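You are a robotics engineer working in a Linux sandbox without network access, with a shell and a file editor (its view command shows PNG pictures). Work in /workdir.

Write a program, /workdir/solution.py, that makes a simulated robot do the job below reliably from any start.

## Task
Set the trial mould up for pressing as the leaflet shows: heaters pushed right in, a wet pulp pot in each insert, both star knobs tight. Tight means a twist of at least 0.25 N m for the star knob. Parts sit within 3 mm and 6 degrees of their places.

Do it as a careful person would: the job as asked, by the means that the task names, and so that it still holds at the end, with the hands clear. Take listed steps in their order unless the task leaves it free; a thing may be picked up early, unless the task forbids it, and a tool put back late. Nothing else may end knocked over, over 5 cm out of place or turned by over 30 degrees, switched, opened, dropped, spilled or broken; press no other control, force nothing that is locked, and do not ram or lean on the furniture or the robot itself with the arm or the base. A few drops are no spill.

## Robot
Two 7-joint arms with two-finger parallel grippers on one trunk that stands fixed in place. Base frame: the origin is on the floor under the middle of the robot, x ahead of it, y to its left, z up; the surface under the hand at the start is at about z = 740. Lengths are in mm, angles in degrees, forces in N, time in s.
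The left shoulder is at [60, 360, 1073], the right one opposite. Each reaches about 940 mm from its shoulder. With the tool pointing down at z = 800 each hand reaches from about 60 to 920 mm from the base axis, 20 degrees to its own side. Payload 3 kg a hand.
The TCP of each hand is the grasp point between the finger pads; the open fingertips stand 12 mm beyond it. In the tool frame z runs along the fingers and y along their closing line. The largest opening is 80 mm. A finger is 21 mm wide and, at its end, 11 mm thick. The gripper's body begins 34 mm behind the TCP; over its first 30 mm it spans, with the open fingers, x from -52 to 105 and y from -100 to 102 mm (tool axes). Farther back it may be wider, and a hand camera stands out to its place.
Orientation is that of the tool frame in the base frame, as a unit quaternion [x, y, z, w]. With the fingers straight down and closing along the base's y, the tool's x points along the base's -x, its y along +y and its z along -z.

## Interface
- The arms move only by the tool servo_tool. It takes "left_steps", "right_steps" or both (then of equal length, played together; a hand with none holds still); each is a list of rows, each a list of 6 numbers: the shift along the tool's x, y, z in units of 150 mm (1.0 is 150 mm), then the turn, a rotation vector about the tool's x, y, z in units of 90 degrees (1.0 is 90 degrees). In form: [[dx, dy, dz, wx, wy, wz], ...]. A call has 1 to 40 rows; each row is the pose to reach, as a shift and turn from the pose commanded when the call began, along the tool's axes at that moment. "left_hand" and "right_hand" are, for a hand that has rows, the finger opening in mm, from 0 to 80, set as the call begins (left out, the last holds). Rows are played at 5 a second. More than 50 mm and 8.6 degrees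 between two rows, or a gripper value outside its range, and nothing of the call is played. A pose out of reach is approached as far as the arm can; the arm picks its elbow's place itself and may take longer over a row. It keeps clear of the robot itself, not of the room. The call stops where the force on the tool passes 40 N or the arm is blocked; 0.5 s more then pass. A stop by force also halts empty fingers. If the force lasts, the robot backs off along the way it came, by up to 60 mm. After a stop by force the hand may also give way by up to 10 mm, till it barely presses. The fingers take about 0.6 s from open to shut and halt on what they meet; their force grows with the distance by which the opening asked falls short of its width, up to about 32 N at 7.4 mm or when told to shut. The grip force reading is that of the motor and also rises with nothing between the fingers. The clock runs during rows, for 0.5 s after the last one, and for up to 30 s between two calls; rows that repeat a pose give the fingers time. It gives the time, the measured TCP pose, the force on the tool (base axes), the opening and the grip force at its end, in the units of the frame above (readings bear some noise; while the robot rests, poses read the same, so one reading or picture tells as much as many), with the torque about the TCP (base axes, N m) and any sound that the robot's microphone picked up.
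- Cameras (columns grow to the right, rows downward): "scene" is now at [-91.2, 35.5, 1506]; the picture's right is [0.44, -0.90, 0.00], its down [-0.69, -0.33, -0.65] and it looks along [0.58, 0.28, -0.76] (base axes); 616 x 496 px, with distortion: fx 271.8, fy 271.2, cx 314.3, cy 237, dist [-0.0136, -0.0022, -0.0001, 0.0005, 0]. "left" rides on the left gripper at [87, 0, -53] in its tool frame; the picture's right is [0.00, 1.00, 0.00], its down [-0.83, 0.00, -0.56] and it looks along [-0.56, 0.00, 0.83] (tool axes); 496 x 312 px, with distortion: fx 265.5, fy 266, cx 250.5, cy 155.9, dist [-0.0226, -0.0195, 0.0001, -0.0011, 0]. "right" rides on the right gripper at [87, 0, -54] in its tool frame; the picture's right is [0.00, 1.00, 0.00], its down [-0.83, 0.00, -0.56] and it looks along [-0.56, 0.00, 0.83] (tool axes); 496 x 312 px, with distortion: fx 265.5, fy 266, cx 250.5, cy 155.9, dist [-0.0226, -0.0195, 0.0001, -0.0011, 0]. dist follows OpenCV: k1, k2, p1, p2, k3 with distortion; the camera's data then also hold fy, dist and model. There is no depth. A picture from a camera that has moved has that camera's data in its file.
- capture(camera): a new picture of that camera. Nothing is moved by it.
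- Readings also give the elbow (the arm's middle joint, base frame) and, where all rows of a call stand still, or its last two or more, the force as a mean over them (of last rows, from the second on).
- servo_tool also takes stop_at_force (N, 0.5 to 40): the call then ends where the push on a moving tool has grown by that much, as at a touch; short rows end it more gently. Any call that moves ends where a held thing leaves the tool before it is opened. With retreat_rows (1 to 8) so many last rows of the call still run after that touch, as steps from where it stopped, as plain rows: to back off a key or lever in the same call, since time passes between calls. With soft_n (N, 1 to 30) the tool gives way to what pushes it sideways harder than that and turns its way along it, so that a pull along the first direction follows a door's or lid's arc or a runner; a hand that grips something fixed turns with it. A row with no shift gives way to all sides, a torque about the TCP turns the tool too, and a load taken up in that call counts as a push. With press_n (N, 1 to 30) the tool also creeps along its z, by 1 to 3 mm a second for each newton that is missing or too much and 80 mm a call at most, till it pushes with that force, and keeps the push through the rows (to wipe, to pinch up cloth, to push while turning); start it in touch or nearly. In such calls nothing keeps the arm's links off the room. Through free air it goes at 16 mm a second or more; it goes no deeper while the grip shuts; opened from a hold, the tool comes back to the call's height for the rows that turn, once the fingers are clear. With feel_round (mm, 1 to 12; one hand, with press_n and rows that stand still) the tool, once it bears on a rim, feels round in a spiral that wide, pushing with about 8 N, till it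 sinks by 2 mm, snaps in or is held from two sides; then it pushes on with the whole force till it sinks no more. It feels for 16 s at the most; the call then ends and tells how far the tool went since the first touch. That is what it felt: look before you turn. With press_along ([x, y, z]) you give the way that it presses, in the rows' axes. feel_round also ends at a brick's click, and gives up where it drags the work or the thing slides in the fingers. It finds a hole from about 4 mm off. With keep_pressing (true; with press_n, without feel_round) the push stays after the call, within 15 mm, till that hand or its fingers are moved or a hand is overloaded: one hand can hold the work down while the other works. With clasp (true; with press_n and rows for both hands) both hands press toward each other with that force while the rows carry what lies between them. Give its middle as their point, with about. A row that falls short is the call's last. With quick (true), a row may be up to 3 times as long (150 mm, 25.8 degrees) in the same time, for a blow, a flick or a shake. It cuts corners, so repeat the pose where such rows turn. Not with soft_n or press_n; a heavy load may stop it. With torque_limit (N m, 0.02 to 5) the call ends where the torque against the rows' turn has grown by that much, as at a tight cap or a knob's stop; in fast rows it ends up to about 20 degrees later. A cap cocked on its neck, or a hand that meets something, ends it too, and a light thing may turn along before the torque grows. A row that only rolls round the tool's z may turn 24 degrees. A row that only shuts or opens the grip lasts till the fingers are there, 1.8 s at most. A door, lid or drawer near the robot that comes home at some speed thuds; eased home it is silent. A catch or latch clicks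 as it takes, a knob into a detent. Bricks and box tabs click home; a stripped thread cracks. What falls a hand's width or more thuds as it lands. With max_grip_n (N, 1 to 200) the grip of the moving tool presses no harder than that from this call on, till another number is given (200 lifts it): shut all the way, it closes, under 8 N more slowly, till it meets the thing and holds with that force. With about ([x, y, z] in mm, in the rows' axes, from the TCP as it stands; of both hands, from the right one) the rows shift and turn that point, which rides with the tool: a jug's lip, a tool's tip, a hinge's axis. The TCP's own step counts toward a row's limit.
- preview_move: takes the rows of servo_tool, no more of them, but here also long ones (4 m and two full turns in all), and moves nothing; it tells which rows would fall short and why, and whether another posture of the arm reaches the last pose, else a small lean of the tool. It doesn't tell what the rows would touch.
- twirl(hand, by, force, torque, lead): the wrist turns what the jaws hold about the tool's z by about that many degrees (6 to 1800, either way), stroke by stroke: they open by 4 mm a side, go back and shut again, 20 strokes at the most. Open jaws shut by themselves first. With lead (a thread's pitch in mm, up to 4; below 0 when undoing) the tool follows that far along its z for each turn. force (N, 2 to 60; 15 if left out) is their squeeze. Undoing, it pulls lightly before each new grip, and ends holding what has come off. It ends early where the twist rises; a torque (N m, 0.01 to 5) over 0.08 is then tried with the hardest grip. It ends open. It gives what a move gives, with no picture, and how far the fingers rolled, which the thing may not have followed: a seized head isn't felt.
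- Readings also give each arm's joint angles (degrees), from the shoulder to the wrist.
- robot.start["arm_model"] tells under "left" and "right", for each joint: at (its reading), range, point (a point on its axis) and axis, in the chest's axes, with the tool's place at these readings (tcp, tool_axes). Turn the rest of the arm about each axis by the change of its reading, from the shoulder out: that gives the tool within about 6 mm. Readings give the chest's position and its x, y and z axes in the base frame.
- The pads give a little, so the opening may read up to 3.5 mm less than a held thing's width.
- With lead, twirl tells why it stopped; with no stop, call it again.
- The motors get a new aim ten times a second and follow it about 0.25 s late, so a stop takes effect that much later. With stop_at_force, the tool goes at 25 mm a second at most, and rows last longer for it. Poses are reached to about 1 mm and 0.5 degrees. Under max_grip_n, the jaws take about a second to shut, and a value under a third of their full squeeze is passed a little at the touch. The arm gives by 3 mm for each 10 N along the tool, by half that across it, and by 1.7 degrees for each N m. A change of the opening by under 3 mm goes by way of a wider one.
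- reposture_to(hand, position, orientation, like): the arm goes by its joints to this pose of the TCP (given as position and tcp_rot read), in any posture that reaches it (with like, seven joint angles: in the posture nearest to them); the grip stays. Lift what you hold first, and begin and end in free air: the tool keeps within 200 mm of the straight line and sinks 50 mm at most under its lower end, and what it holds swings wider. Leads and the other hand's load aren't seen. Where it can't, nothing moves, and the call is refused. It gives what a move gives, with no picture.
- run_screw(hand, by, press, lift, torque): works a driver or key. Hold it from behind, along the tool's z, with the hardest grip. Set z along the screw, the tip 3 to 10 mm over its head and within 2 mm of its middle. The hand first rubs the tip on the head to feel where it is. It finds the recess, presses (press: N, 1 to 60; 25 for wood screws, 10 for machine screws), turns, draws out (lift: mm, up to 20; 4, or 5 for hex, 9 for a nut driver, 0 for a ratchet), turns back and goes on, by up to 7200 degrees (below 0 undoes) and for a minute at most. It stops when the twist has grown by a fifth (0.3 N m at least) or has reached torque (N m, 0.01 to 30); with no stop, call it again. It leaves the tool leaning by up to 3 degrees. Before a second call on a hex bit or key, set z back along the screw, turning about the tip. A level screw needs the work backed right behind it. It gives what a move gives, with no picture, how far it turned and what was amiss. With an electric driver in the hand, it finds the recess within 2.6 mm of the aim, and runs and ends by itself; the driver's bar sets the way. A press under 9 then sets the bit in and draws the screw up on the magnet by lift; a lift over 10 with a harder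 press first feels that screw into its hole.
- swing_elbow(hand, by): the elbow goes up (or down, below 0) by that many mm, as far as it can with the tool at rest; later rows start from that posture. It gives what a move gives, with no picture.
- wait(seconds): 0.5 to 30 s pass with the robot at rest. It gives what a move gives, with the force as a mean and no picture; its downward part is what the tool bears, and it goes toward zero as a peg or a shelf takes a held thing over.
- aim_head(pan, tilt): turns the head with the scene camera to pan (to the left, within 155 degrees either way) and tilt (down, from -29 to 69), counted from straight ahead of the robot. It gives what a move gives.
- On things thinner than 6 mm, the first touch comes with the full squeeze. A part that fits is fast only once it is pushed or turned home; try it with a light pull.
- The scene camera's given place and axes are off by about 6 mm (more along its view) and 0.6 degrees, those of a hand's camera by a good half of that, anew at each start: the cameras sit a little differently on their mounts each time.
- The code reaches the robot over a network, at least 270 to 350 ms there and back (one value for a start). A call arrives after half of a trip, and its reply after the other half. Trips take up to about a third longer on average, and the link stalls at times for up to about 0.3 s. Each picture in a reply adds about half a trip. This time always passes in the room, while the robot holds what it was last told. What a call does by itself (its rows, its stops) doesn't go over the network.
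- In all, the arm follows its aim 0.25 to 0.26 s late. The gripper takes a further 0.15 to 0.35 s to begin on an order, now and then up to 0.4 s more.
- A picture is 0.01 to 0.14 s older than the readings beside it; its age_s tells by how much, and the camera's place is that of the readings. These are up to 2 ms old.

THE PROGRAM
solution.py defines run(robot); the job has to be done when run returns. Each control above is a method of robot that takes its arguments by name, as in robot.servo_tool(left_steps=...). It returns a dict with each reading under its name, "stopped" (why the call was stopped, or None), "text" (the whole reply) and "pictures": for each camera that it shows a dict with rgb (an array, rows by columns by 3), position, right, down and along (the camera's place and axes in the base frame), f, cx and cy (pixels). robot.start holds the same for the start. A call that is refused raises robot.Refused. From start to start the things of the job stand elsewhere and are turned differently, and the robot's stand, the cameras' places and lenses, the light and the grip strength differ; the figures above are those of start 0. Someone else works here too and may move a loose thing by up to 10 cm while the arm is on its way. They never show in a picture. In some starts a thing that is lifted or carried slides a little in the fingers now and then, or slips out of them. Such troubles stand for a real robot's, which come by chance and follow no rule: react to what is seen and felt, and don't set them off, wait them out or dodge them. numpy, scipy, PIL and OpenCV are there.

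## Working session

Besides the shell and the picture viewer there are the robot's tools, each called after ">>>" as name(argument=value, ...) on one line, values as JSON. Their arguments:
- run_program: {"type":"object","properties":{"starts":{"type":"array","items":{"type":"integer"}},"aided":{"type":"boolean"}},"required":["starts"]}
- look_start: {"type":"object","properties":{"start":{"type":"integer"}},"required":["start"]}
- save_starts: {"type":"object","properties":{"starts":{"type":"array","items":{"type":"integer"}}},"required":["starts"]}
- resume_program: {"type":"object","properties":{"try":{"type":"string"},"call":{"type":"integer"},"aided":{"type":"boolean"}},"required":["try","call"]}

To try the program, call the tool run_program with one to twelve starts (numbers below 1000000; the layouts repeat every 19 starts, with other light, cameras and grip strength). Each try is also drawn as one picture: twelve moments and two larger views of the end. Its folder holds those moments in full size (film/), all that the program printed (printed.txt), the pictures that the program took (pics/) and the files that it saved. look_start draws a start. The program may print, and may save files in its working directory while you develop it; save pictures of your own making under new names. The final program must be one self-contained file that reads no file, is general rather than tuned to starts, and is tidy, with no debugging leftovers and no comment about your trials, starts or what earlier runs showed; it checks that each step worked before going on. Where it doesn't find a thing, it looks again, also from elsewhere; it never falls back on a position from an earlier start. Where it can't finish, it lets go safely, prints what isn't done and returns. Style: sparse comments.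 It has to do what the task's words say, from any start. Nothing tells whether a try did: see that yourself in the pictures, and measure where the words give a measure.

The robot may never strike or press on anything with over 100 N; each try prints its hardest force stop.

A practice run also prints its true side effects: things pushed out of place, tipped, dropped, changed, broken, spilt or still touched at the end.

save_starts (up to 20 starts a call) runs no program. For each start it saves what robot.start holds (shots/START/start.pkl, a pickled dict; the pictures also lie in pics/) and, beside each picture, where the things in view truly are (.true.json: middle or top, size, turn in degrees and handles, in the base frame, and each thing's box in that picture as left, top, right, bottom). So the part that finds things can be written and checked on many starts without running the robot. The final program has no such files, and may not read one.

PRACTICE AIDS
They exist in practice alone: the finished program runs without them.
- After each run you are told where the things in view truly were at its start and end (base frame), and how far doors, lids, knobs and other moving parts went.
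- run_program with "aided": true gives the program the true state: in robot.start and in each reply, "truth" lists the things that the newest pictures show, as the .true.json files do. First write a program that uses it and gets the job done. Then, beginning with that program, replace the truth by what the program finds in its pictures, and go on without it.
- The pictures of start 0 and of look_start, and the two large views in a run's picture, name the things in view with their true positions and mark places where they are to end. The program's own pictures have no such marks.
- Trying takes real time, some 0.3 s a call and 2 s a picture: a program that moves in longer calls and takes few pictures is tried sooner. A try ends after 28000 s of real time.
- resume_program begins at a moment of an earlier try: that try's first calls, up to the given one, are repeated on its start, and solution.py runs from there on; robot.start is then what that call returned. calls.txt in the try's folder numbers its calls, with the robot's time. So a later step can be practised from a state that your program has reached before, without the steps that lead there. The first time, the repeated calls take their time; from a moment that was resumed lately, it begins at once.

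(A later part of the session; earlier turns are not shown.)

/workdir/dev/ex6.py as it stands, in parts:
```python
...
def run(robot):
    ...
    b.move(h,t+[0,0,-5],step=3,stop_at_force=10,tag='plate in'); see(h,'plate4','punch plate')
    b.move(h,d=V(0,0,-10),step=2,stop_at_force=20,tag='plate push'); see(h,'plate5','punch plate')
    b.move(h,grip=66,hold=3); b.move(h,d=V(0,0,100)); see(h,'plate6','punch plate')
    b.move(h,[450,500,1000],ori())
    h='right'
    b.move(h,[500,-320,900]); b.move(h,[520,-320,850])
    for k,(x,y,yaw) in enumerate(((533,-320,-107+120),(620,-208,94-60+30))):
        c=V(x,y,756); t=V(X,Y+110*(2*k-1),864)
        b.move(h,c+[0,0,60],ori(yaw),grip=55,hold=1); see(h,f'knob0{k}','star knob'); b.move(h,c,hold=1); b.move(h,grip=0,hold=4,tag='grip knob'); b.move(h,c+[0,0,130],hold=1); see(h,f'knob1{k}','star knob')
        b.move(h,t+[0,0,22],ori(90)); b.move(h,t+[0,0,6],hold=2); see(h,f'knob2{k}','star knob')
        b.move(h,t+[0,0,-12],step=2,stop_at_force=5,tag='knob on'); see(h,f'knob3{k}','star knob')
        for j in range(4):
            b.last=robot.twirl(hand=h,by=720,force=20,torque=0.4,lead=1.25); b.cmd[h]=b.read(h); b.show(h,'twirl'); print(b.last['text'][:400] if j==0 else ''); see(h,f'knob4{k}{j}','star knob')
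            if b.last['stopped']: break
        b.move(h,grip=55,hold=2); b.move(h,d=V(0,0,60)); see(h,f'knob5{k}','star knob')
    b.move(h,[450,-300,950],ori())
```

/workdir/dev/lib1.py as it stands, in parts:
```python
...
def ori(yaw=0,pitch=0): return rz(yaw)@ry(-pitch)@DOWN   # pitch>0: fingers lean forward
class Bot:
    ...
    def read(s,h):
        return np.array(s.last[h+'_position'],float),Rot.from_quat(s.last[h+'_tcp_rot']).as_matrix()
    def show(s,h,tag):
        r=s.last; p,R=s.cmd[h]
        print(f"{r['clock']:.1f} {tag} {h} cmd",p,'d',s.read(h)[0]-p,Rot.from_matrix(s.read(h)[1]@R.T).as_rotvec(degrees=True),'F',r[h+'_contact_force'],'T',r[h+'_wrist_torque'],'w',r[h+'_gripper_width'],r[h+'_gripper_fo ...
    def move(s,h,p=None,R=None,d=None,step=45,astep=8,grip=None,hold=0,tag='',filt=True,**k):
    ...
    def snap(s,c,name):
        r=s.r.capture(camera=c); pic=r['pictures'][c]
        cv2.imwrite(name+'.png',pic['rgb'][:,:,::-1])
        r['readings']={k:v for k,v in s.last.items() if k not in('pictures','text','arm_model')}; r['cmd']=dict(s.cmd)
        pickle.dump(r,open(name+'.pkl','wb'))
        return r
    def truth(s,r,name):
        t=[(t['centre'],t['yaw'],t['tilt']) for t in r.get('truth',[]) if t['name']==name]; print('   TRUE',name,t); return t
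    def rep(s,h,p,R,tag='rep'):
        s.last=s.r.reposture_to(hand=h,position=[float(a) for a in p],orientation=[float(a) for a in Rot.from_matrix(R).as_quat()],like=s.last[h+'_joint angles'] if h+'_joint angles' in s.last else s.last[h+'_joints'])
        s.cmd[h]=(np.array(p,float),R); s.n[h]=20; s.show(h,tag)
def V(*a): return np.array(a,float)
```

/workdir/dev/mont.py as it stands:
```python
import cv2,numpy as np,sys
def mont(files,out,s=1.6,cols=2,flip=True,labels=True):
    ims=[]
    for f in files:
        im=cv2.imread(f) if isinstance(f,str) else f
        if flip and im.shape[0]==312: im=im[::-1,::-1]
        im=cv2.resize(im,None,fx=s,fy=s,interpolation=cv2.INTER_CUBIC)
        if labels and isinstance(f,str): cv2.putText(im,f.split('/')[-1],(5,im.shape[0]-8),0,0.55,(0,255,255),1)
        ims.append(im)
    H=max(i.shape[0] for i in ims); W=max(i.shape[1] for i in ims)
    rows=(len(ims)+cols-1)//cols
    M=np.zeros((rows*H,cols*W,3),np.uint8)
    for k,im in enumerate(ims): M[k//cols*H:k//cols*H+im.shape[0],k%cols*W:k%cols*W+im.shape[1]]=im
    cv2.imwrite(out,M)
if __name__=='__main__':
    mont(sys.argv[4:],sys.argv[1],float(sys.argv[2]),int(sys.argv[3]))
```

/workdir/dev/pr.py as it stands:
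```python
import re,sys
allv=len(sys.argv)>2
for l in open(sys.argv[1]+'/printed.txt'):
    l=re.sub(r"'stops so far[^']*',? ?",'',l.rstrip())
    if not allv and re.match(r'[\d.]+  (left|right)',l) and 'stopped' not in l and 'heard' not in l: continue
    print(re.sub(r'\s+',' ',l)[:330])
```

>>> resume_program(try="runs/013_start27", call=54, aided=true)

```text
start 27: the program ran to its end; ended at 254 s after 95 calls; force stops 0; side effects: none; picture: runs/015_start27/film.png
truly, at the start (base frame, mm): cartridge heater middle [395.0, -107.0, 764.0], turned -89.0 degrees; cavity insert middle [354.0, 228.0, 760.0], turned 20.0 degrees; wet pulp pot middle [486.0, 284.0, 756.0], turned 177.0 degrees; cartridge heater middle [396.0, -165.0, 764.0], turned -89.0 degrees; cavity insert middle [323.0, 374.0, 760.0], turned 86.0 degrees; wet pulp pot middle [396.0, 370.0, 756.0], turned -96.0 degrees; cartridge heater middle [397.0, -223.0, 764.0], turned -89.0 degrees; cavity insert middle [392.0, 568.0, 760.0], turned -122.0 degrees; wet pulp pot middle [393.0, 453.0, 756.0], turned -107.0 degrees; heat sensor middle [482.0, -229.0, 759.0], turned -40.0 degrees; punch plate middle [614.0, 397.0, 763.0], turned -70.0 degrees; stop sleeve middle [543.0, -73.0, 758.0], turned -59.0 degrees; stop sleeve middle [360.0, 118.0, 758.0], turned -41.0 degrees; star knob middle [533.0, -320.0, 749.0], turned -107.0 degrees; star knob middle [620.0, -208.0, 749.0], turned 94.0 degrees; mould base middle [505.0, 100.0, 794.0], turned -90.0 degrees
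truly, at the end (base frame, mm): cartridge heater middle [395.0, -107.0, 764.0], turned -89.0 degrees; cavity insert middle [506.0, 36.0, 800.0], turned -71.0 degrees; wet pulp pot middle [505.0, 36.0, 810.0], turned 170.0 degrees; cartridge heater middle [396.0, -165.0, 764.0], turned -89.0 degrees; cavity insert middle [505.0, 100.0, 800.0], turned -9.0 degrees; wet pulp pot middle [505.0, 100.0, 810.0], turned -98.0 degrees; cartridge heater middle [397.0, -223.0, 764.0], turned -89.0 degrees; cavity insert middle [505.0, 165.0, 800.0], turned 149.0 degrees; wet pulp pot middle [505.0, 165.0, 810.0], turned -105.0 degrees; heat sensor middle [482.0, -229.0, 759.0], turned -40.0 degrees; punch plate middle [505.0, 100.0, 818.0], turned -90.0 degrees; stop sleeve middle [505.0, -9.0, 810.0], turned -59.0 degrees; stop sleeve middle [505.0, 211.0, 810.0], turned -42.0 degrees; star knob middle [533.0, -320.0, 749.0], turned -107.0 degrees; star knob middle [620.0, -208.0, 749.0], turned 94.0 degrees; white plate rest middle [574.0, 413.0, 758.0], turned -91.0 degrees
.7 -1.9 -1.7] [-0.   0.2  0. ] F [0.3, -0.3, -0.3] T [0.01, -0.03, 0.01] w 70.0 0.0 
223.4 rep left cmd [614. 397. 816.] d [0.4 0.3 0.7] [ 0.2  0.  -0. ] F [-0.4, -0.3, 0.2] T [0.03, 0.04, -0.01] w 70.0 0.0 
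224.6  left cmd [614. 397. 776.] d [ 0.7  2.2 -0.1] [ 0.2  0.  -0.2] F [-0.1, 0.3, -0.1] T [0.02, 0.02, 0.01] w 70.0 0.1 
226.8 grip plate left cmd [614.  397.1 776. ] d [0.7 2.  0.1] [ 0.2  0.  -0. ] F [0.8, -0.1, 0.0] T [0.04, -0.04, 0.12] w 47.8 28.7 
228.0  left cmd [614.  397.1 786. ] d [-0.   0.8 -0.6] [ 0.2  0.  -0. ] F [-0.2, -0.1, -3.9] T [0.01, 0.01, 0.01] w 47.8 28.5 
230.2 lift plate left cmd [614. 397. 911.] d [-0.1 -2.3  1.9] [ 0.2  0.  -0. ] F [0.3, 0.6, -4.9] T [0.0, 0.01, -0.01] w 47.8 28.5 
   TRUE punch plate [([614.0, 395.0, 899.0], -70.0, 2)]
233.7  left cmd [505. 100. 906.] d [-0.7  0.   0.1] [-0.2  0.2 -0. ] F [-1.4, 0.1, -4.3] T [-0.01, 0.0, 0.02] w 47.8 29.3 
235.5  left cmd [505. 100. 864.] d [ 0.6  0.2 -0.2] [-0.2  0.2 -0. ] F [0.4, -0.1, -3.2] T [0.03, -0.02, -0.04] w 47.8 29.3 
   TRUE punch plate [([505.0, 99.0, 846.0], -90.0, 2)]
237.1  left cmd [505. 101. 864.] d [-0.8 -1.1 -1.1] [-0.2  0.2 -0. ] F [0.0, 0.0, -4.5] T [-0.02, 0.0, 0.02] w 47.8 28.9 
240.2 plate in left cmd [505. 101. 824.] d [-0.3 -1.  14.2] [-0.3 -0.  -0. ] F [-0.3, 0.9, -2.7] T [-0.2, 0.01, -0.05] w 47.8 29.1 ["stopped in row 11 (left hand): the force on the tool changed by as much as was asked; the commanded pose now lies on the row's line, as far along as t"]
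   TRUE punch plate [([505.0, 100.0, 820.0], -90.0, 1)]
242.6 plate push left cmd [504.7 100.  828.2] d [-0.2 -0.2  8. ] [-0.3 -0.  -0. ] F [-1.0, 0.8, -1.8] T [-0.18, -0.01, -0.03] w 47.8 29.3 ["stopped in row 5 (left hand): the force on the tool changed by as much as was asked; the commanded pose now lies on the row's line, as far along as th"]
   TRUE punch plate [([505.0, 100.0, 819.0], -90.0, 0)]
245.1  left cmd [504.5  99.8 836.2] d [ 0.1 -0.2  0. ] [ 0.3  0.  -0. ] F [-0.1, 0.2, 0.0] T [0.0, -0.02, -0.01] w 65.8 0.1 
246.4  left cmd [504.5  99.8 936.2] d [-0.7  1.3  1.5] [ 0.2 -0.1  0.2] F [1.2, 0.1, -0.2] T [0.01, 0.03, 0.0] w 65.8 0.0 
   TRUE punch plate [([505.0, 100.0, 818.0], -90.0, 0)]
250.5  left cmd [468.1 100.  928.2] d [-0.8  1.5 -3.2] [ 0.2 -0.1 -0.1] F [-0.1, 1.3, -0.3] T [0.02, 0.0, 0.0] w 65.8 0.0 
   TRUE punch plate [([505.0, 100.0, 818.0], -90.0, 0)]
253.9  left cmd [ 450.  500. 1000.] d [-0.3  2.5 -1.4] [ 0.  -0.1 -0.2] F [0.7, 0.2, -0.9] T [0.03, 0.03, 0.0] w 65.8 0.0
```

```bash
cd /workdir; python3 dev/pr.py runs/015_start27 | cut -c1-220 | grep -v ' rep ' | sed -n '6,40p'; R=runs/015_start27; python3 dev/mont.py tmp/a.png 1.3 3 $R/sl_above0.png $R/sl_in0.png $R/sl_done1.png $R/plate3.png $R/plate6.png $R/plate7.png; tail -3 $R/calls.txt
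```

```text
 TRUE wet pulp pot [([504.0, 33.0, 843.0], 171.0, 0), ([396.0, 370.0, 756.0], -96.0, 0), ([393.0, 453.0, 756.0], -107.0, 0)]
122.0 pot in left cmd [505. 36. 823.] d [-0.4 -0.1 8.8] [ 0. 0. -0.2] F [-0.2, 0.9, 0.0] T [-0.04, 0.0, -0.03] w 47.1 8.0 ["stopped in row 9 (left hand): the force on the tool changed by as much as was asked; the command
 TRUE wet pulp pot [([504.0, 34.0, 817.0], 171.0, 0), ([396.0, 370.0, 756.0], -96.0, 0), ([393.0, 453.0, 756.0], -107.0, 0)]
 TRUE wet pulp pot [([505.0, 36.0, 810.0], 170.0, 0), ([396.0, 370.0, 756.0], -96.0, 0), ([393.0, 453.0, 756.0], -107.0, 0)]
137.2 grip pot left cmd [395.9 370. 771.1] d [-1.4 0.5 1.5] [-0. 0.2 0.2] F [0.6, 0.6, 0.7] T [0.02, -0.02, 0.04] w 47.3 8.4
 TRUE wet pulp pot [([395.0, 370.0, 877.0], -96.0, 0), ([393.0, 453.0, 756.0], -107.0, 0)]
 TRUE wet pulp pot [([505.0, 36.0, 810.0], 170.0, 0), ([504.0, 102.0, 839.0], -97.0, 0), ([393.0, 453.0, 756.0], -107.0, 0)]
146.7 pot in left cmd [505. 101.5 823. ] d [-0.3 0.7 7.4] [-0.1 -0.1 -0.2] F [0.6, 0.0, -0.1] T [-0.01, -0.05, 0.0] w 47.3 7.8 ["stopped in row 9 (left hand): the force on the tool changed by as much as was asked; the co
 TRUE wet pulp pot [([505.0, 36.0, 810.0], 170.0, 0), ([504.0, 101.0, 816.0], -97.0, 0), ([393.0, 453.0, 756.0], -107.0, 0)]
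 TRUE wet pulp pot [([505.0, 36.0, 810.0], 170.0, 0), ([505.0, 100.0, 810.0], -97.0, 0), ([393.0, 453.0, 756.0], -107.0, 0)]
161.8 grip pot left cmd [393.1 452.9 771. ] d [ 1.2 -1.5 0.4] [-0.1 -0.1 -0. ] F [-0.2, -0.6, 2.8] T [-0.01, 0.03, 0.0] w 46.3 11.0
 TRUE wet pulp pot [([505.0, 100.0, 810.0], -97.0, 0), ([393.0, 454.0, 877.0], -106.0, 0)]
 TRUE wet pulp pot [([505.0, 36.0, 810.0], 170.0, 0), ([505.0, 100.0, 810.0], -97.0, 0), ([504.0, 170.0, 841.0], -106.0, 0)]
171.7 pot in left cmd [505. 167. 823.] d [-0.7 1. 16.8] [0. 0. 0.2] F [-0.3, -0.3, -0.6] T [0.01, -0.02, 0.0] w 46.3 11.3 ["stopped in row 6 (left hand): the force on the tool changed by as much as was asked; the command
 TRUE wet pulp pot [([505.0, 100.0, 810.0], -97.0, 0), ([504.0, 169.0, 824.0], -106.0, 1)]
 TRUE wet pulp pot [([505.0, 36.0, 810.0], 170.0, 0), ([505.0, 100.0, 810.0], -97.0, 0), ([505.0, 165.0, 810.0], -105.0, 0)]
184.0 grip sleeve left cmd [360. 118. 770.] d [ 0.4 -0.8 -0.6] [-0.2 -0. -0. ] F [-1.7, 0.7, -0.1] T [-0.01, 0.0, 0.0] w 23.7 28.9
 TRUE stop sleeve [([543.0, -73.0, 758.0], -59.0, 0), ([505.0, 210.0, 871.0], -42.0, 0)]
194.9 sleeve in left cmd [505. 210. 816.] d [ 0.5 -0.6 5.8] [-0.2 -0. -0. ] F [0.3, -0.1, -0.4] T [-0.02, -0.02, -0.01] w 23.7 29.4 ["stopped in row 17 (left hand): the force on the tool changed by as much as was asked; 
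 TRUE stop sleeve [([543.0, -73.0, 758.0], -59.0, 0), ([505.0, 211.0, 810.0], -42.0, 0)]
 TRUE stop sleeve [([543.0, -73.0, 758.0], -59.0, 0), ([505.0, 211.0, 810.0], -42.0, 0)]
206.1 grip sleeve left cmd [543. -73. 770.] d [-0.2 0.3 -0.7] [-0.2 -0. -0. ] F [0.1, -0.5, -0.1] T [0.02, -0.04, 0.05] w 24.0 28.7
 TRUE stop sleeve [([505.0, -9.0, 870.0], -59.0, 0)]
215.2 sleeve in left cmd [505. -7.5 816. ] d [-0.2 -0.8 6.9] [-0.3 -0. -0. ] F [0.1, -2.6, 0.5] T [-0.01, -0.02, 0.04] w 24.0 29.3 ["stopped in row 17 (left hand): the force on the tool changed by as much as was asked; t
 TRUE stop sleeve [([505.0, -9.0, 810.0], -59.0, 0)]
 TRUE stop sleeve [([505.0, -9.0, 810.0], -59.0, 0)]
226.8 grip plate left cmd [614. 397.1 776. ] d [0.7 2. 0.1] [ 0.2 0. -0. ] F [0.8, -0.1, 0.0] T [0.04, -0.04, 0.12] w 47.8 28.7
230.2 lift plate left cmd [614. 397. 911.] d [-0.1 -2.3 1.9] [ 0.2 0. -0. ] F [0.3, 0.6, -4.9] T [0.0, 0.01, -0.01] w 47.8 28.5
 TRUE punch plate [([614.0, 395.0, 899.0], -70.0, 2)]
 TRUE punch plate [([505.0, 99.0, 846.0], -90.0, 2)]
240.2 plate in left cmd [505. 101. 824.] d [-0.3 -1. 14.2] [-0.3 -0. -0. ] F [-0.3, 0.9, -2.7] T [-0.2, 0.01, -0.05] w 47.8 29.1 ["stopped in row 11 (left hand): the force on the tool changed by as much as was asked; the
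 TRUE punch plate [([505.0, 100.0, 820.0], -90.0, 1)]
242.6 plate push left cmd [504.7 100. 828.2] d [-0.2 -0.2 8. ] [-0.3 -0. -0. ] F [-1.0, 0.8, -1.8] T [-0.18, -0.01, -0.03] w 47.8 29.3 ["stopped in row 5 (left hand): the force on the tool changed by as much as was asked
 TRUE punch plate [([505.0, 100.0, 819.0], -90.0, 0)]
 TRUE punch plate [([505.0, 100.0, 818.0], -90.0, 0)]
147 250.5 s servo_tool
148 250.9 s capture
149 253.9 s servo_tool
```

View /workdir/tmp/a.png

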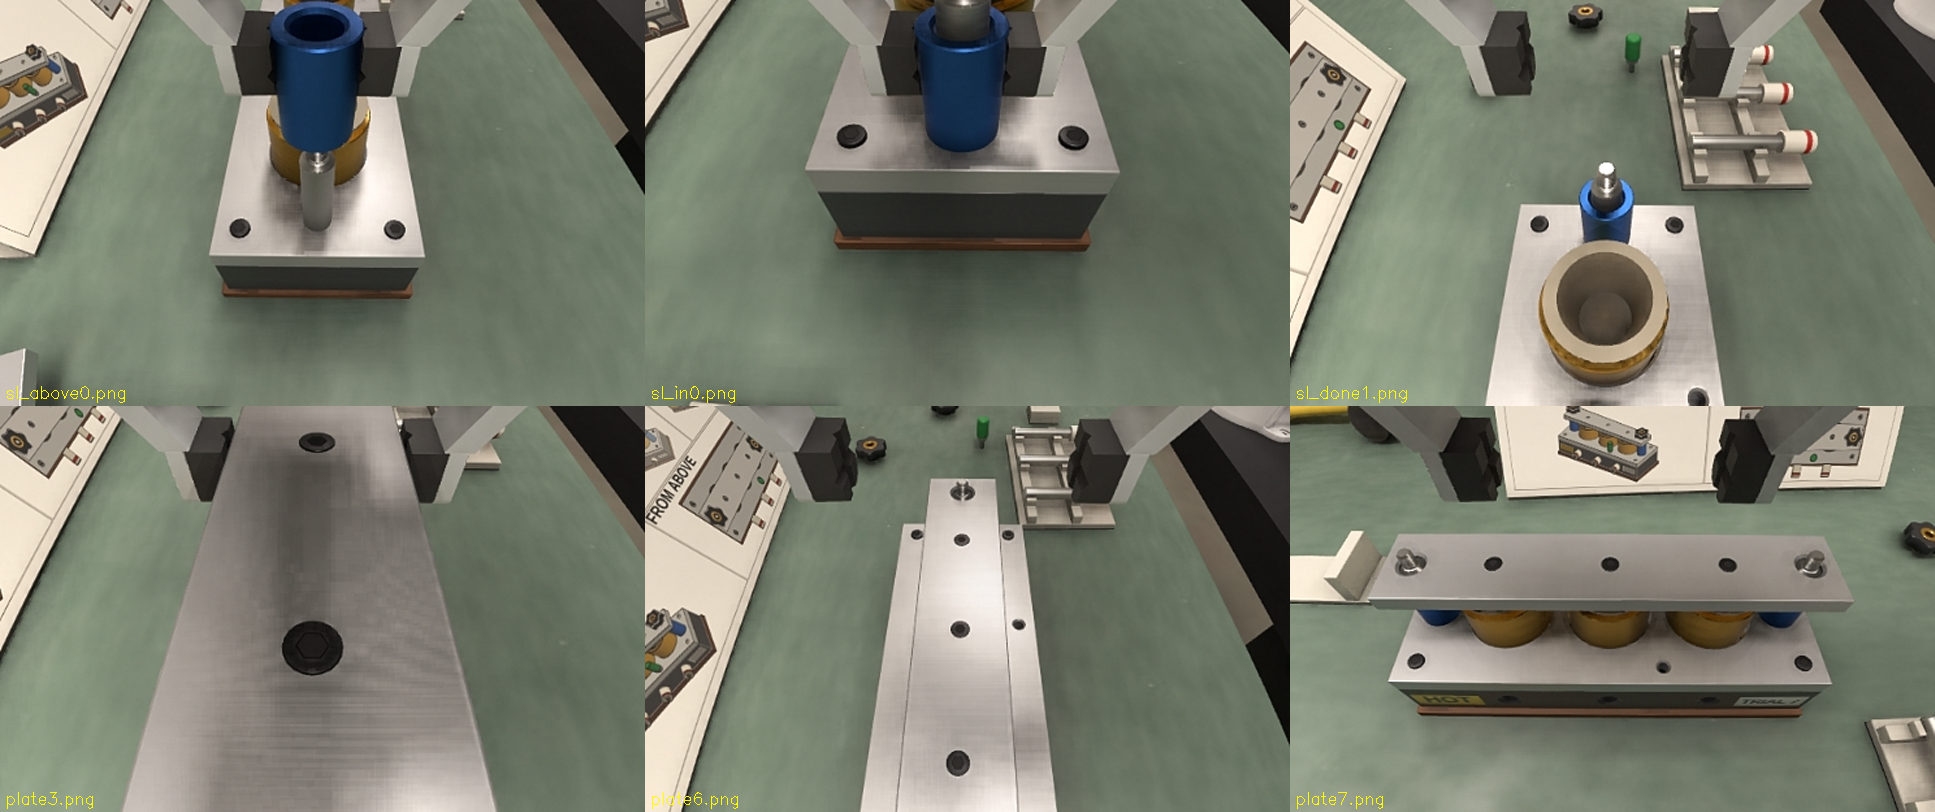

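```bash
cd /workdir; python3 dev/pr.py runs/015_start27 | cut -c1-220 | grep -v ' rep ' | head -6; cat > dev/ex13.py <<'E'
def run(robot):
    b=Bot(robot); X,Y=505,100
    def see(h,name,what): return b.truth(b.snap(h,name),what)
    def near(t,c): return V(*min(t,key=lambda q:np.hypot(q[0][0]-c[0],q[0][1]-c[1]))[0])
    h='right'
    b.move(h,[520,-320,900]); 
    for k,(x,y,yaw) in enumerate(((533,-320,-107+120),(620,-208,94-60+30))):
        c=V(x,y,754); t=V(X,Y+110*(2*k-1),862)
        b.move(h,c+[0,0,100],ori(yaw),grip=55,hold=1);  b.rep(h,c+[0,0,40],ori(yaw)); see(h,f'knob0{k}','star knob'); b.move(h,c,hold=1); b.move(h,grip=0,hold=4,tag='grip knob'); b.move(h,c+[0,0,130],step=25,hold=1); see(h,f'knob1{k}','star knob')
        assert b.last[h+'_gripper_width']>20
        b.move(h,t+[0,0,22],ori(90)); b.move(h,t+[0,0,8],hold=2); see(h,f'knob2{k}','star knob')
        b.move(h,t+[0,0,-12],step=2,stop_at_force=4,tag='knob on'); see(h,f'knob3{k}','star knob')
        for j in range(6):
            b.last=robot.twirl(hand=h,by=720,force=15,torque=0.4,lead=1.25); b.cmd[h]=b.read(h); b.show(h,'twirl'); print(b.last['text'][:900] if j==0 else ''); see(h,f'knob4{k}{j}','star knob')
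            if b.last['stopped']: break
        b.move(h,grip=55,hold=2); b.move(h,d=V(0,0,60)); see(h,f'knob5{k}','star knob')
    b.move(h,[450,-300,950],ori())
E
cat dev/lib1.py dev/ex13.py > solution.py
```

```text
102.1 grip pot left cmd [486. 284. 771.] d [ 0.7 -0.5 -0.4] [ 0.1 -0.1 -0. ] F [-0.7, -0.4, 0.7] T [-0.03, 0.0, 0.04] w 47.6 5.5
104.4 left cmd [486. 284. 893.] d [ -0.7 -0.7 -10.4] [0. 0. 0.2] F [-1.4, 0.9, -0.7] T [-0.02, -0.06, 0.01] w 34.0 0.2 ['stopped in row 8 (left hand): the held thing left the tool; the commanded pose is now the measured 
 TRUE wet pulp pot [([490.0, 283.0, 756.0], 171.0, 0), ([396.0, 370.0, 756.0], -96.0, 0), ([393.0, 453.0, 756.0], -107.0, 0)]
112.6 grip pot left cmd [490. 283.1 771. ] d [-0.7 2.6 -0.1] [ 0.2 0.1 -0.2] F [-0.5, -0.9, -0.4] T [-0.01, 0.0, -0.01] w 47.1 8.0
 TRUE wet pulp pot [([491.0, 281.0, 879.0], 170.0, 0), ([396.0, 370.0, 756.0], -96.0, 0), ([393.0, 453.0, 756.0], -107.0, 0)]
 TRUE wet pulp pot [([504.0, 33.0, 843.0], 171.0, 0), ([396.0, 370.0, 756.0], -96.0, 0), ([393.0, 453.0, 756.0], -107.0, 0)]
```

>>> resume_program(try="runs/015_start27", call=149, aided=true)

```text
start 27: the program ran to its end; ended at 764 s after 50 calls; force stops 0; side effects: none; picture: runs/016_start27/film.png
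truly, at the start (base frame, mm): cartridge heater middle [395.0, -107.0, 764.0], turned -89.0 degrees; cavity insert middle [354.0, 228.0, 760.0], turned 20.0 degrees; wet pulp pot middle [486.0, 284.0, 756.0], turned 177.0 degrees; cartridge heater middle [396.0, -165.0, 764.0], turned -89.0 degrees; cavity insert middle [323.0, 374.0, 760.0], turned 86.0 degrees; wet pulp pot middle [396.0, 370.0, 756.0], turned -96.0 degrees; cartridge heater middle [397.0, -223.0, 764.0], turned -89.0 degrees; cavity insert middle [392.0, 568.0, 760.0], turned -122.0 degrees; wet pulp pot middle [393.0, 453.0, 756.0], turned -107.0 degrees; heat sensor middle [482.0, -229.0, 759.0], turned -40.0 degrees; punch plate middle [614.0, 397.0, 763.0], turned -70.0 degrees; stop sleeve middle [543.0, -73.0, 758.0], turned -59.0 degrees; stop sleeve middle [360.0, 118.0, 758.0], turned -41.0 degrees; star knob middle [533.0, -320.0, 749.0], turned -107.0 degrees; star knob middle [620.0, -208.0, 749.0], turned 94.0 degrees; mould base middle [505.0, 100.0, 794.0], turned -90.0 degrees
truly, at the end (base frame, mm): cartridge heater middle [395.0, -107.0, 764.0], turned -89.0 degrees; cavity insert middle [506.0, 36.0, 800.0], turned -71.0 degrees; cartridge heater middle [396.0, -165.0, 764.0], turned -89.0 degrees; cavity insert middle [505.0, 100.0, 800.0], turned -9.0 degrees; cartridge heater middle [397.0, -223.0, 764.0], turned -89.0 degrees; cavity insert middle [505.0, 165.0, 800.0], turned 149.0 degrees; heat sensor middle [482.0, -229.0, 759.0], turned -40.0 degrees; punch plate middle [505.0, 100.0, 818.0], turned -90.0 degrees; stop sleeve middle [505.0, -9.0, 810.0], turned -59.0 degrees; stop sleeve middle [505.0, 210.0, 810.0], turned -42.0 degrees; star knob middle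 [505.0, -10.0, 846.0], turned -23.0 degrees; star knob middle [505.0, 210.0, 846.0], turned 113.0 degrees; white sensor block middle [395.0, -310.0, 749.0], turned -90.0 degrees; white heater cradle middle [399.0, -165.0, 752.0], turned -89.0 degrees; white plate rest middle [574.0, 413.0, 758.0], turned -91.0 degrees; mould base middle [505.0, 100.0, 794.0], turned -90.0 degrees
ingers rolled: 720.0', 'strokes: 6']
clock: 539.8
left_position: [450.5, 503.1, 996.4]
left_tcp_rot: [0.001, 1.0, -0.002, 0.0]
left_contact_force: [0.5, 0.3, 0.4]
left_mean force: [0.08, 0.1, 0.1]
left_wrist_torque: [0.01, -0.02, -0.01]
left_gripper_width: 66.1
left_gripper_force: 0.1
left_joint angles: [-7.4, -17.3, -12.7, 149.0, -4.8, 48.1, -16.4]
left_elbow: [40.0, 378.4, 1399.3]
right_position: [504.9, 209.9, 855.9]
right_tcp_rot: [-0.703, 0.712, 0.0, -0.003]
right_contact_force: [-0.4, 0.6, -0.2]
right_mean force: [-0.17, 0.03, 0.15]
right_wrist_torque: [0.01, 0.01, 0.0]
right_gripper_width: 55.6
right_gripper_force: 0.0
right_joint angles: [39.3, 46.9, 16.5, 82.2, -14.8, 53.5, -29.5]
right_elbow: [263.2, -161.0, 1227.9]
chest position: [-0.3, -0.5, 1072.3]
chest axes: [[1.0, 0.0, 0.0], [0.0, 1.0, 0.0], [0.0, 0.0, 1.0]]
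head pan, tilt: [10.3, 52.0]
fingers rolled: 720.0
strokes: 6
   TRUE star knob [([505.0, -10.0, 846.0], -23.0, 0), ([505.0, 210.0, 851.0], 120.0, 0)]
594.9 twirl right cmd [504.5 211.4 854.5] d [0. 0. 0.] [0. 0. 0.] F [0.5, -0.1, 0.4] T [0.02, -0.01, 0.04] w 56.8 0.1 ['fingers rolled: 720.0', 'strokes: 6']

   TRUE star knob [([505.0, -10.0, 846.0], -23.0, 0), ([505.0, 210.0, 849.0], 121.0, 0)]
651.2 twirl right cmd [504.5 210.9 851.2] d [0. 0. 0.] [0. 0. 0.] F [0.1, 0.2, 0.3] T [-0.01, 0.0, 0.01] w 56.8 0.1 ['fingers rolled: 720.0', 'strokes: 6']

   TRUE star knob [([505.0, -10.0, 846.0], -23.0, 0), ([505.0, 210.0, 846.0], 150.0, 0)]
711.8 twirl right cmd [503.5 210.3 853. ] d [0. 0. 0.] [0. 0. 0.] F [0.3, -0.2, 0.5] T [-0.03, 0.0, 0.01] w 80.2 0.1 ['fingers rolled: 690.0', 'strokes: 5']

   TRUE star knob [([505.0, -10.0, 846.0], -23.0, 0), ([505.0, 210.0, 846.0], 117.0, 0)]
755.4 twirl right cmd [503.5 210.  854.5] d [0. 0. 0.] [0. 0. 0.] F [-0.3, -0.3, 0.4] T [0.02, -0.04, 0.02] w 56.4 0.1 ['fingers rolled: 287.0', 'strokes: 4', 'stopped: the twist at the wrist rose to the torque asked for']

   TRUE star knob [([505.0, -10.0, 846.0], -23.0, 0), ([505.0, 210.0, 846.0], 113.0, 0)]
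757.8  right cmd [503.5 210.  854.5] d [ 0.   0.  -0.1] [0. 0. 0.] F [-0.1, 1.6, -0.6] T [-0.03, -0.01, -0.04] w 55.4 0.0 
759.0  right cmd [503.5 210.  914.5] d [-1.1 -1.7  0.5] [0. 0. 0.] F [-0.7, 0.1, -0.8] T [0.03, 0.01, 0.0] w 55.4 0.0 
   TRUE star knob [([505.0, -10.0, 846.0], -23.0, 0), ([505.0, 210.0, 846.0], 113.0, 0)]
763.4  right cmd [ 450. -300.  950.] d [-0.4  2.   0.6] [ 0.  -0.1 -0.2] F [0.0, -0.8, -0.4] T [0.04, 0.02, -0.02] w 55.4 0.0
```

```bash
cd /workdir; python3 dev/pr.py runs/016_start27 | cut -c1-260 | grep -E 'TRUE|twirl|knob' | head -34; R=runs/016_start27; python3 dev/mont.py tmp/a.png 1.3 3 $R/knob00.png $R/knob10.png $R/knob20.png $R/knob30.png $R/knob400.png $R/knob51.png
```

```text
 TRUE star knob [([533.0, -320.0, 749.0], -107.0, 0), ([620.0, -208.0, 749.0], 94.0, 0)]
259.0 grip knob right cmd [ 533. -319.9 754. ] d [0.5 1.6 0.8] [ 0.1 0. -0.3] F [0.5, -0.1, 0.5] T [0.02, 0.0, -0.01] w 36.4 28.7
 TRUE star knob [([533.0, -321.0, 876.0], -107.0, 1), ([620.0, -208.0, 749.0], 94.0, 0)]
 TRUE star knob [([504.0, -9.0, 864.0], -29.0, 1), ([620.0, -208.0, 749.0], 94.0, 0)]
268.6 knob on right cmd [505. -10. 850.] d [ 0. -1.4 10.4] [-0.2 -0.1 0.1] F [0.0, -0.2, 1.6] T [-0.02, 0.0, 0.01] w 36.4 29.4 ["stopped in row 7 (right hand): the force on the tool changed by as much as was asked; the commanded pose now lies on the row's line
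 TRUE star knob [([505.0, -10.0, 854.0], -29.0, 0), ([620.0, -208.0, 749.0], 94.0, 0)]
313.7 twirl right cmd [504.7 -10.9 858.1] d [0. 0. 0.] [0. 0. 0.] F [0.3, -0.5, 0.1] T [-0.01, 0.01, 0.0] w 55.8 0.1 ['fingers rolled: 720.0', 'strokes: 5']
 TRUE star knob [([505.0, -10.0, 851.0], -29.0, 0), ([620.0, -208.0, 749.0], 94.0, 0)]
368.6 twirl right cmd [504.9 -10.2 855.9] d [0. 0. 0.] [0. 0. 0.] F [0.0, -0.8, -0.3] T [0.0, -0.02, 0.0] w 56.7 0.1 ['fingers rolled: 720.0', 'strokes: 5']
 TRUE star knob [([505.0, -10.0, 849.0], -28.0, 0), ([620.0, -208.0, 749.0], 94.0, 0)]
424.8 twirl right cmd [505.1 -9.7 855.6] d [0. 0. 0.] [0. 0. 0.] F [-0.3, 0.0, 0.4] T [-0.01, 0.0, -0.02] w 56.4 0.2 ['fingers rolled: 720.0', 'strokes: 5']
 TRUE star knob [([505.0, -10.0, 846.0], -5.0, 0), ([620.0, -208.0, 749.0], 94.0, 0)]
465.5 twirl right cmd [505.3 -10.4 855.2] d [0. 0. 0.] [0. 0. 0.] F [-0.1, 0.2, -0.5] T [-0.03, -0.01, 0.05] w 55.6 0.1 ['fingers rolled: 245.0', 'strokes: 4', 'stopped: the twist at the wrist rose to the torque asked for']
 TRUE star knob [([505.0, -10.0, 846.0], -26.0, 0), ([620.0, -208.0, 749.0], 94.0, 0)]
 TRUE star knob [([505.0, -10.0, 846.0], -26.0, 0), ([620.0, -208.0, 749.0], 94.0, 0)]
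 TRUE star knob [([505.0, -10.0, 846.0], -26.0, 0), ([620.0, -208.0, 749.0], 94.0, 0)]
476.5 grip knob right cmd [ 620. -208. 754.1] d [-0.4 -0.6 -0.4] [-0.1 0.1 0.2] F [0.1, 0.5, -0.2] T [0.01, 0.02, -0.02] w 36.6 29.2
 TRUE star knob [([505.0, -10.0, 846.0], -26.0, 0), ([619.0, -209.0, 879.0], 94.0, 0)]
 TRUE star knob [([505.0, -10.0, 846.0], -26.0, 0), ([507.0, 210.0, 865.0], 120.0, 1)]
486.1 knob on right cmd [505. 210. 850.] d [0.9 0. 8.9] [ 0.1 -0.1 0. ] F [1.3, -0.1, -0.2] T [-0.05, 0.0, 0.04] w 36.6 28.9 ["stopped in row 7 (right hand): the force on the tool changed by as much as was asked; the commanded pose now lies on the row's line, 
 TRUE star knob [([505.0, -10.0, 846.0], -25.0, 0), ([505.0, 210.0, 854.0], 120.0, 0)]
539.8 twirl right cmd [504.9 209.9 855.9] d [0. 0. 0.] [0. 0. 0.] F [-0.4, 0.6, -0.2] T [0.01, 0.01, 0.0] w 55.6 0.0 ['fingers rolled: 720.0', 'strokes: 6']
 TRUE star knob [([505.0, -10.0, 846.0], -23.0, 0), ([505.0, 210.0, 851.0], 120.0, 0)]
594.9 twirl right cmd [504.5 211.4 854.5] d [0. 0. 0.] [0. 0. 0.] F [0.5, -0.1, 0.4] T [0.02, -0.01, 0.04] w 56.8 0.1 ['fingers rolled: 720.0', 'strokes: 6']
 TRUE star knob [([505.0, -10.0, 846.0], -23.0, 0), ([505.0, 210.0, 849.0], 121.0, 0)]
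651.2 twirl right cmd [504.5 210.9 851.2] d [0. 0. 0.] [0. 0. 0.] F [0.1, 0.2, 0.3] T [-0.01, 0.0, 0.01] w 56.8 0.1 ['fingers rolled: 720.0', 'strokes: 6']
 TRUE star knob [([505.0, -10.0, 846.0], -23.0, 0), ([505.0, 210.0, 846.0], 150.0, 0)]
711.8 twirl right cmd [503.5 210.3 853. ] d [0. 0. 0.] [0. 0. 0.] F [0.3, -0.2, 0.5] T [-0.03, 0.0, 0.01] w 80.2 0.1 ['fingers rolled: 690.0', 'strokes: 5']
 TRUE star knob [([505.0, -10.0, 846.0], -23.0, 0), ([505.0, 210.0, 846.0], 117.0, 0)]
755.4 twirl right cmd [503.5 210. 854.5] d [0. 0. 0.] [0. 0. 0.] F [-0.3, -0.3, 0.4] T [0.02, -0.04, 0.02] w 56.4 0.1 ['fingers rolled: 287.0', 'strokes: 4', 'stopped: the twist at the wrist rose to the torque asked for']
 TRUE star knob [([505.0, -10.0, 846.0], -23.0, 0), ([505.0, 210.0, 846.0], 113.0, 0)]
 TRUE star knob [([505.0, -10.0, 846.0], -23.0, 0), ([505.0, 210.0, 846.0], 113.0, 0)]
```

View /workdir/tmp/a.png

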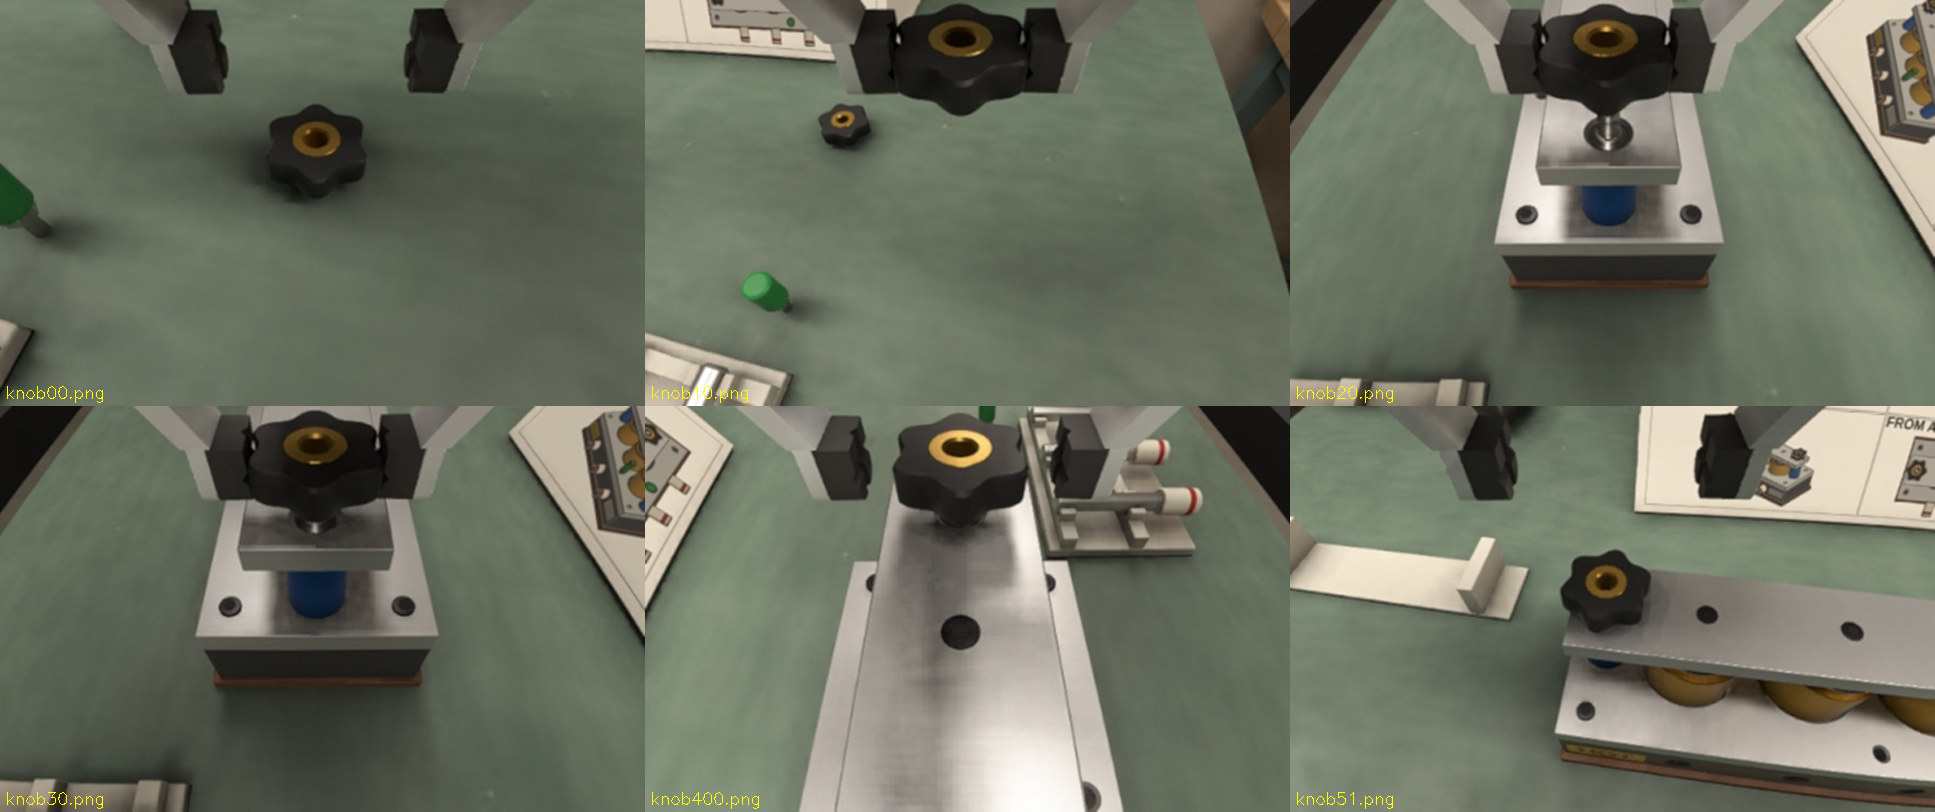

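```bash
cd /workdir; ls -la --time-style=full-iso runs/016_start27 | grep -E 'solution|printed|knob00.png|knob30.png|knob403.png'; tail -2 runs/016_start27/calls.txt; cat > dev/ex14.py <<'E'
def run(robot):
    b=Bot(robot); X,Y=505,100
    def see(h,name,what): return b.truth(b.snap(h,name),what)
    h='right'
    for (y,ky) in ((-10,-23),(210,113)):
        yaw=ky+60*round((90-ky)/60)
        b.move(h,[X,y,900],ori(yaw),grip=55); b.rep(h,[X,y,870],ori(yaw)); b.move(h,[X,y,852],hold=1); b.move(h,grip=0,hold=4,tag='grip'); 
        sg=-1 if y<0 else 1
        for i in range(14):
            yaw+=sg*(2 if i<8 else 5); b.move(h,R=ori(yaw),hold=1,tag=f'turn {yaw}'); q=b.snap(h,'x'); print('   ',[ (t['centre'][2],t['yaw']) for t in q['truth'] if t['name']=='star knob' and abs(t['centre'][1]-y)<9])
        b.move(h,grip=55,hold=3);  b.move(h,d=V(0,0,40)); see(h,'x','star knob')
E
cat dev/lib1.py dev/ex14.py > solution.py
```

```text
-rw-r--r--  1 agent agent  145875 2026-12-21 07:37:36.032488855 +0000 knob00.png
-rw-r--r--  1 agent agent  176599 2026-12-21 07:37:59.988487779 +0000 knob30.png
-rw-r--r--  1 agent agent  177533 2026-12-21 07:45:33.308467421 +0000 knob403.png
-rw-r--r--  1 agent agent    8053 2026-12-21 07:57:01.728436504 +0000 printed.txt
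-rw-r--r--  1 agent agent    4368 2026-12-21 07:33:29.335447038 +0000 solution.py
198 759.3 s capture
199 763.4 s servo_tool
```

>>> resume_program(try="runs/016_start27", call=199, aided=true)

```text
start 27: the program ran to its end; ended at 854 s after 70 calls; force stops 0; side effects: none; picture: runs/017_start27/film.png
truly, at the start (base frame, mm): cartridge heater middle [395.0, -107.0, 764.0], turned -89.0 degrees; cavity insert middle [354.0, 228.0, 760.0], turned 20.0 degrees; wet pulp pot middle [486.0, 284.0, 756.0], turned 177.0 degrees; cartridge heater middle [396.0, -165.0, 764.0], turned -89.0 degrees; cavity insert middle [323.0, 374.0, 760.0], turned 86.0 degrees; wet pulp pot middle [396.0, 370.0, 756.0], turned -96.0 degrees; cartridge heater middle [397.0, -223.0, 764.0], turned -89.0 degrees; cavity insert middle [392.0, 568.0, 760.0], turned -122.0 degrees; wet pulp pot middle [393.0, 453.0, 756.0], turned -107.0 degrees; heat sensor middle [482.0, -229.0, 759.0], turned -40.0 degrees; punch plate middle [614.0, 397.0, 763.0], turned -70.0 degrees; stop sleeve middle [543.0, -73.0, 758.0], turned -59.0 degrees; stop sleeve middle [360.0, 118.0, 758.0], turned -41.0 degrees; star knob middle [533.0, -320.0, 749.0], turned -107.0 degrees; star knob middle [620.0, -208.0, 749.0], turned 94.0 degrees; mould base middle [505.0, 100.0, 794.0], turned -90.0 degrees
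truly, at the end (base frame, mm): cartridge heater middle [395.0, -107.0, 764.0], turned -89.0 degrees; cavity insert middle [506.0, 36.0, 800.0], turned -71.0 degrees; wet pulp pot middle [505.0, 36.0, 810.0], turned -170.0 degrees; cartridge heater middle [396.0, -165.0, 764.0], turned -89.0 degrees; cavity insert middle [505.0, 100.0, 800.0], turned -9.0 degrees; wet pulp pot middle [505.0, 100.0, 810.0], turned -96.0 degrees; cartridge heater middle [397.0, -223.0, 764.0], turned -89.0 degrees; cavity insert middle [505.0, 165.0, 800.0], turned 149.0 degrees; wet pulp pot middle [505.0, 165.0, 810.0], turned -106.0 degrees; punch plate middle [505.0, 100.0, 818.0], turned -90.0 degrees; stop sleeve middle [505.0, -9.0, 810.0], turned -59.0 degrees; stop sleeve middle [505.0, 210.0, 810.0], turned -42.0 degrees; star knob middle [505.0, -10.0, 846.0], turned -37.0 degrees; star knob middle [505.0, 210.0, 846.0], turned 142.0 degrees; mould base middle [505.0, 100.0, 794.0], turned -90.0 degrees; white plate rest middle [574.0, 413.0, 758.0], turned -91.0 degrees
9 852. ] d [ 0.1 -0.7 -0.5] [ 0.1 -0.1 -0.6] F [3.1, 0.4, -0.1] T [0.01, 0.04, -0.27] w 36.5 29.2 
    [(846.0, 113.0)]
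830.0 turn 117 right cmd [505.  209.9 852. ] d [-0.1 -0.2 -0.5] [ 0.1 -0.1 -0.3] F [3.0, 0.1, -0.6] T [0.0, 0.0, -0.27] w 36.1 28.8 
    [(846.0, 113.0)]
831.6 turn 119 right cmd [505.  209.9 852. ] d [-0.2  0.  -0.5] [ 0.1  0.2 -0.4] F [0.3, 0.4, 0.6] T [0.0, 0.03, -0.23] w 36.4 29.6 
    [(846.0, 113.0)]
833.3 turn 121 right cmd [505.  209.9 852. ] d [-0.2 -0.1 -0.5] [ 0.2  0.  -0.5] F [0.0, 0.0, 0.0] T [0.01, -0.01, -0.21] w 36.3 29.1 
    [(846.0, 113.0)]
834.9 turn 123 right cmd [505.  209.9 852. ] d [-0.2  0.  -0.5] [ 0.2  0.  -0.2] F [0.2, 0.1, 0.8] T [0.04, -0.01, -0.13] w 35.7 28.7 
    [(846.0, 113.0)]
836.6 turn 125 right cmd [505.  209.9 852. ] d [ 0.2 -0.4  0. ] [-0.   0.2 -0.3] F [-1.2, -0.8, 0.1] T [0.02, -0.07, -0.04] w 35.6 29.0 
    [(846.0, 113.0)]
838.2 turn 127 right cmd [505.  209.9 852. ] d [ 0.3 -0.5  0. ] [ 0.1  0.1 -0.6] F [0.9, 0.9, 0.3] T [-0.03, 0.06, -0.38] w 35.8 29.2 
    [(846.0, 113.0)]
839.9 turn 129 right cmd [505.  209.9 852. ] d [ 0.3 -0.5  0. ] [ 0.   0.  -0.7] F [-0.7, 0.5, 1.6] T [-0.03, -0.03, -0.55] w 35.8 29.2 
    [(846.0, 113.0)]
841.6 turn 134 right cmd [505.  209.9 852. ] d [ 0.2 -0.4  0. ] [ 0.   0.  -0.3] F [-0.2, -1.0, 2.9] T [0.02, -0.03, -0.25] w 35.8 28.9 
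    [(846.0, 118.0)]
843.2 turn 139 right cmd [505.  209.9 852. ] d [ 0.3 -0.5  0. ] [ 0.   0.  -0.7] F [0.0, -0.5, 0.3] T [-0.01, -0.05, -0.23] w 35.8 29.3 
    [(846.0, 122.0)]
844.9 turn 144 right cmd [505.  209.9 852. ] d [ 0.3 -0.5  0. ] [ 0.1  0.1 -0.3] F [0.1, -0.6, -1.1] T [0.02, 0.01, -0.15] w 35.8 29.0 
    [(846.0, 127.0)]
846.6 turn 149 right cmd [505.  209.9 852. ] d [ 0.3 -0.5  0. ] [ 0.   0.  -0.2] F [-0.2, -0.2, -0.1] T [-0.04, -0.01, -0.07] w 35.8 28.6 
    [(846.0, 132.0)]
848.2 turn 154 right cmd [505.  209.9 852. ] d [ 0.3 -0.5  0. ] [ 0.   0.  -0.3] F [2.2, 2.1, 0.0] T [-0.01, 0.04, -0.11] w 35.8 28.9 
    [(846.0, 137.0)]
849.9 turn 159 right cmd [505.  209.9 852. ] d [ 0.3 -0.5  0. ] [ 0.   0.  -0.4] F [0.6, 0.3, -0.2] T [-0.02, -0.01, -0.17] w 35.8 28.5 
    [(846.0, 142.0)]
852.4  right cmd [505.  209.9 852. ] d [ 0.3 -0.5  0. ] [-0.1  0.  -0.3] F [-0.1, -0.5, 0.7] T [0.01, 0.0, 0.03] w 54.9 0.2 
853.4  right cmd [505.  209.9 892. ] d [-1.7 -1.1 -1.3] [-0.1  0.  -0.3] F [0.2, -0.8, -1.8] T [0.01, 0.01, -0.01] w 54.9 0.1 
   TRUE star knob [([505.0, -10.0, 846.0], -37.0, 0), ([505.0, 210.0, 846.0], 142.0, 0)]
```

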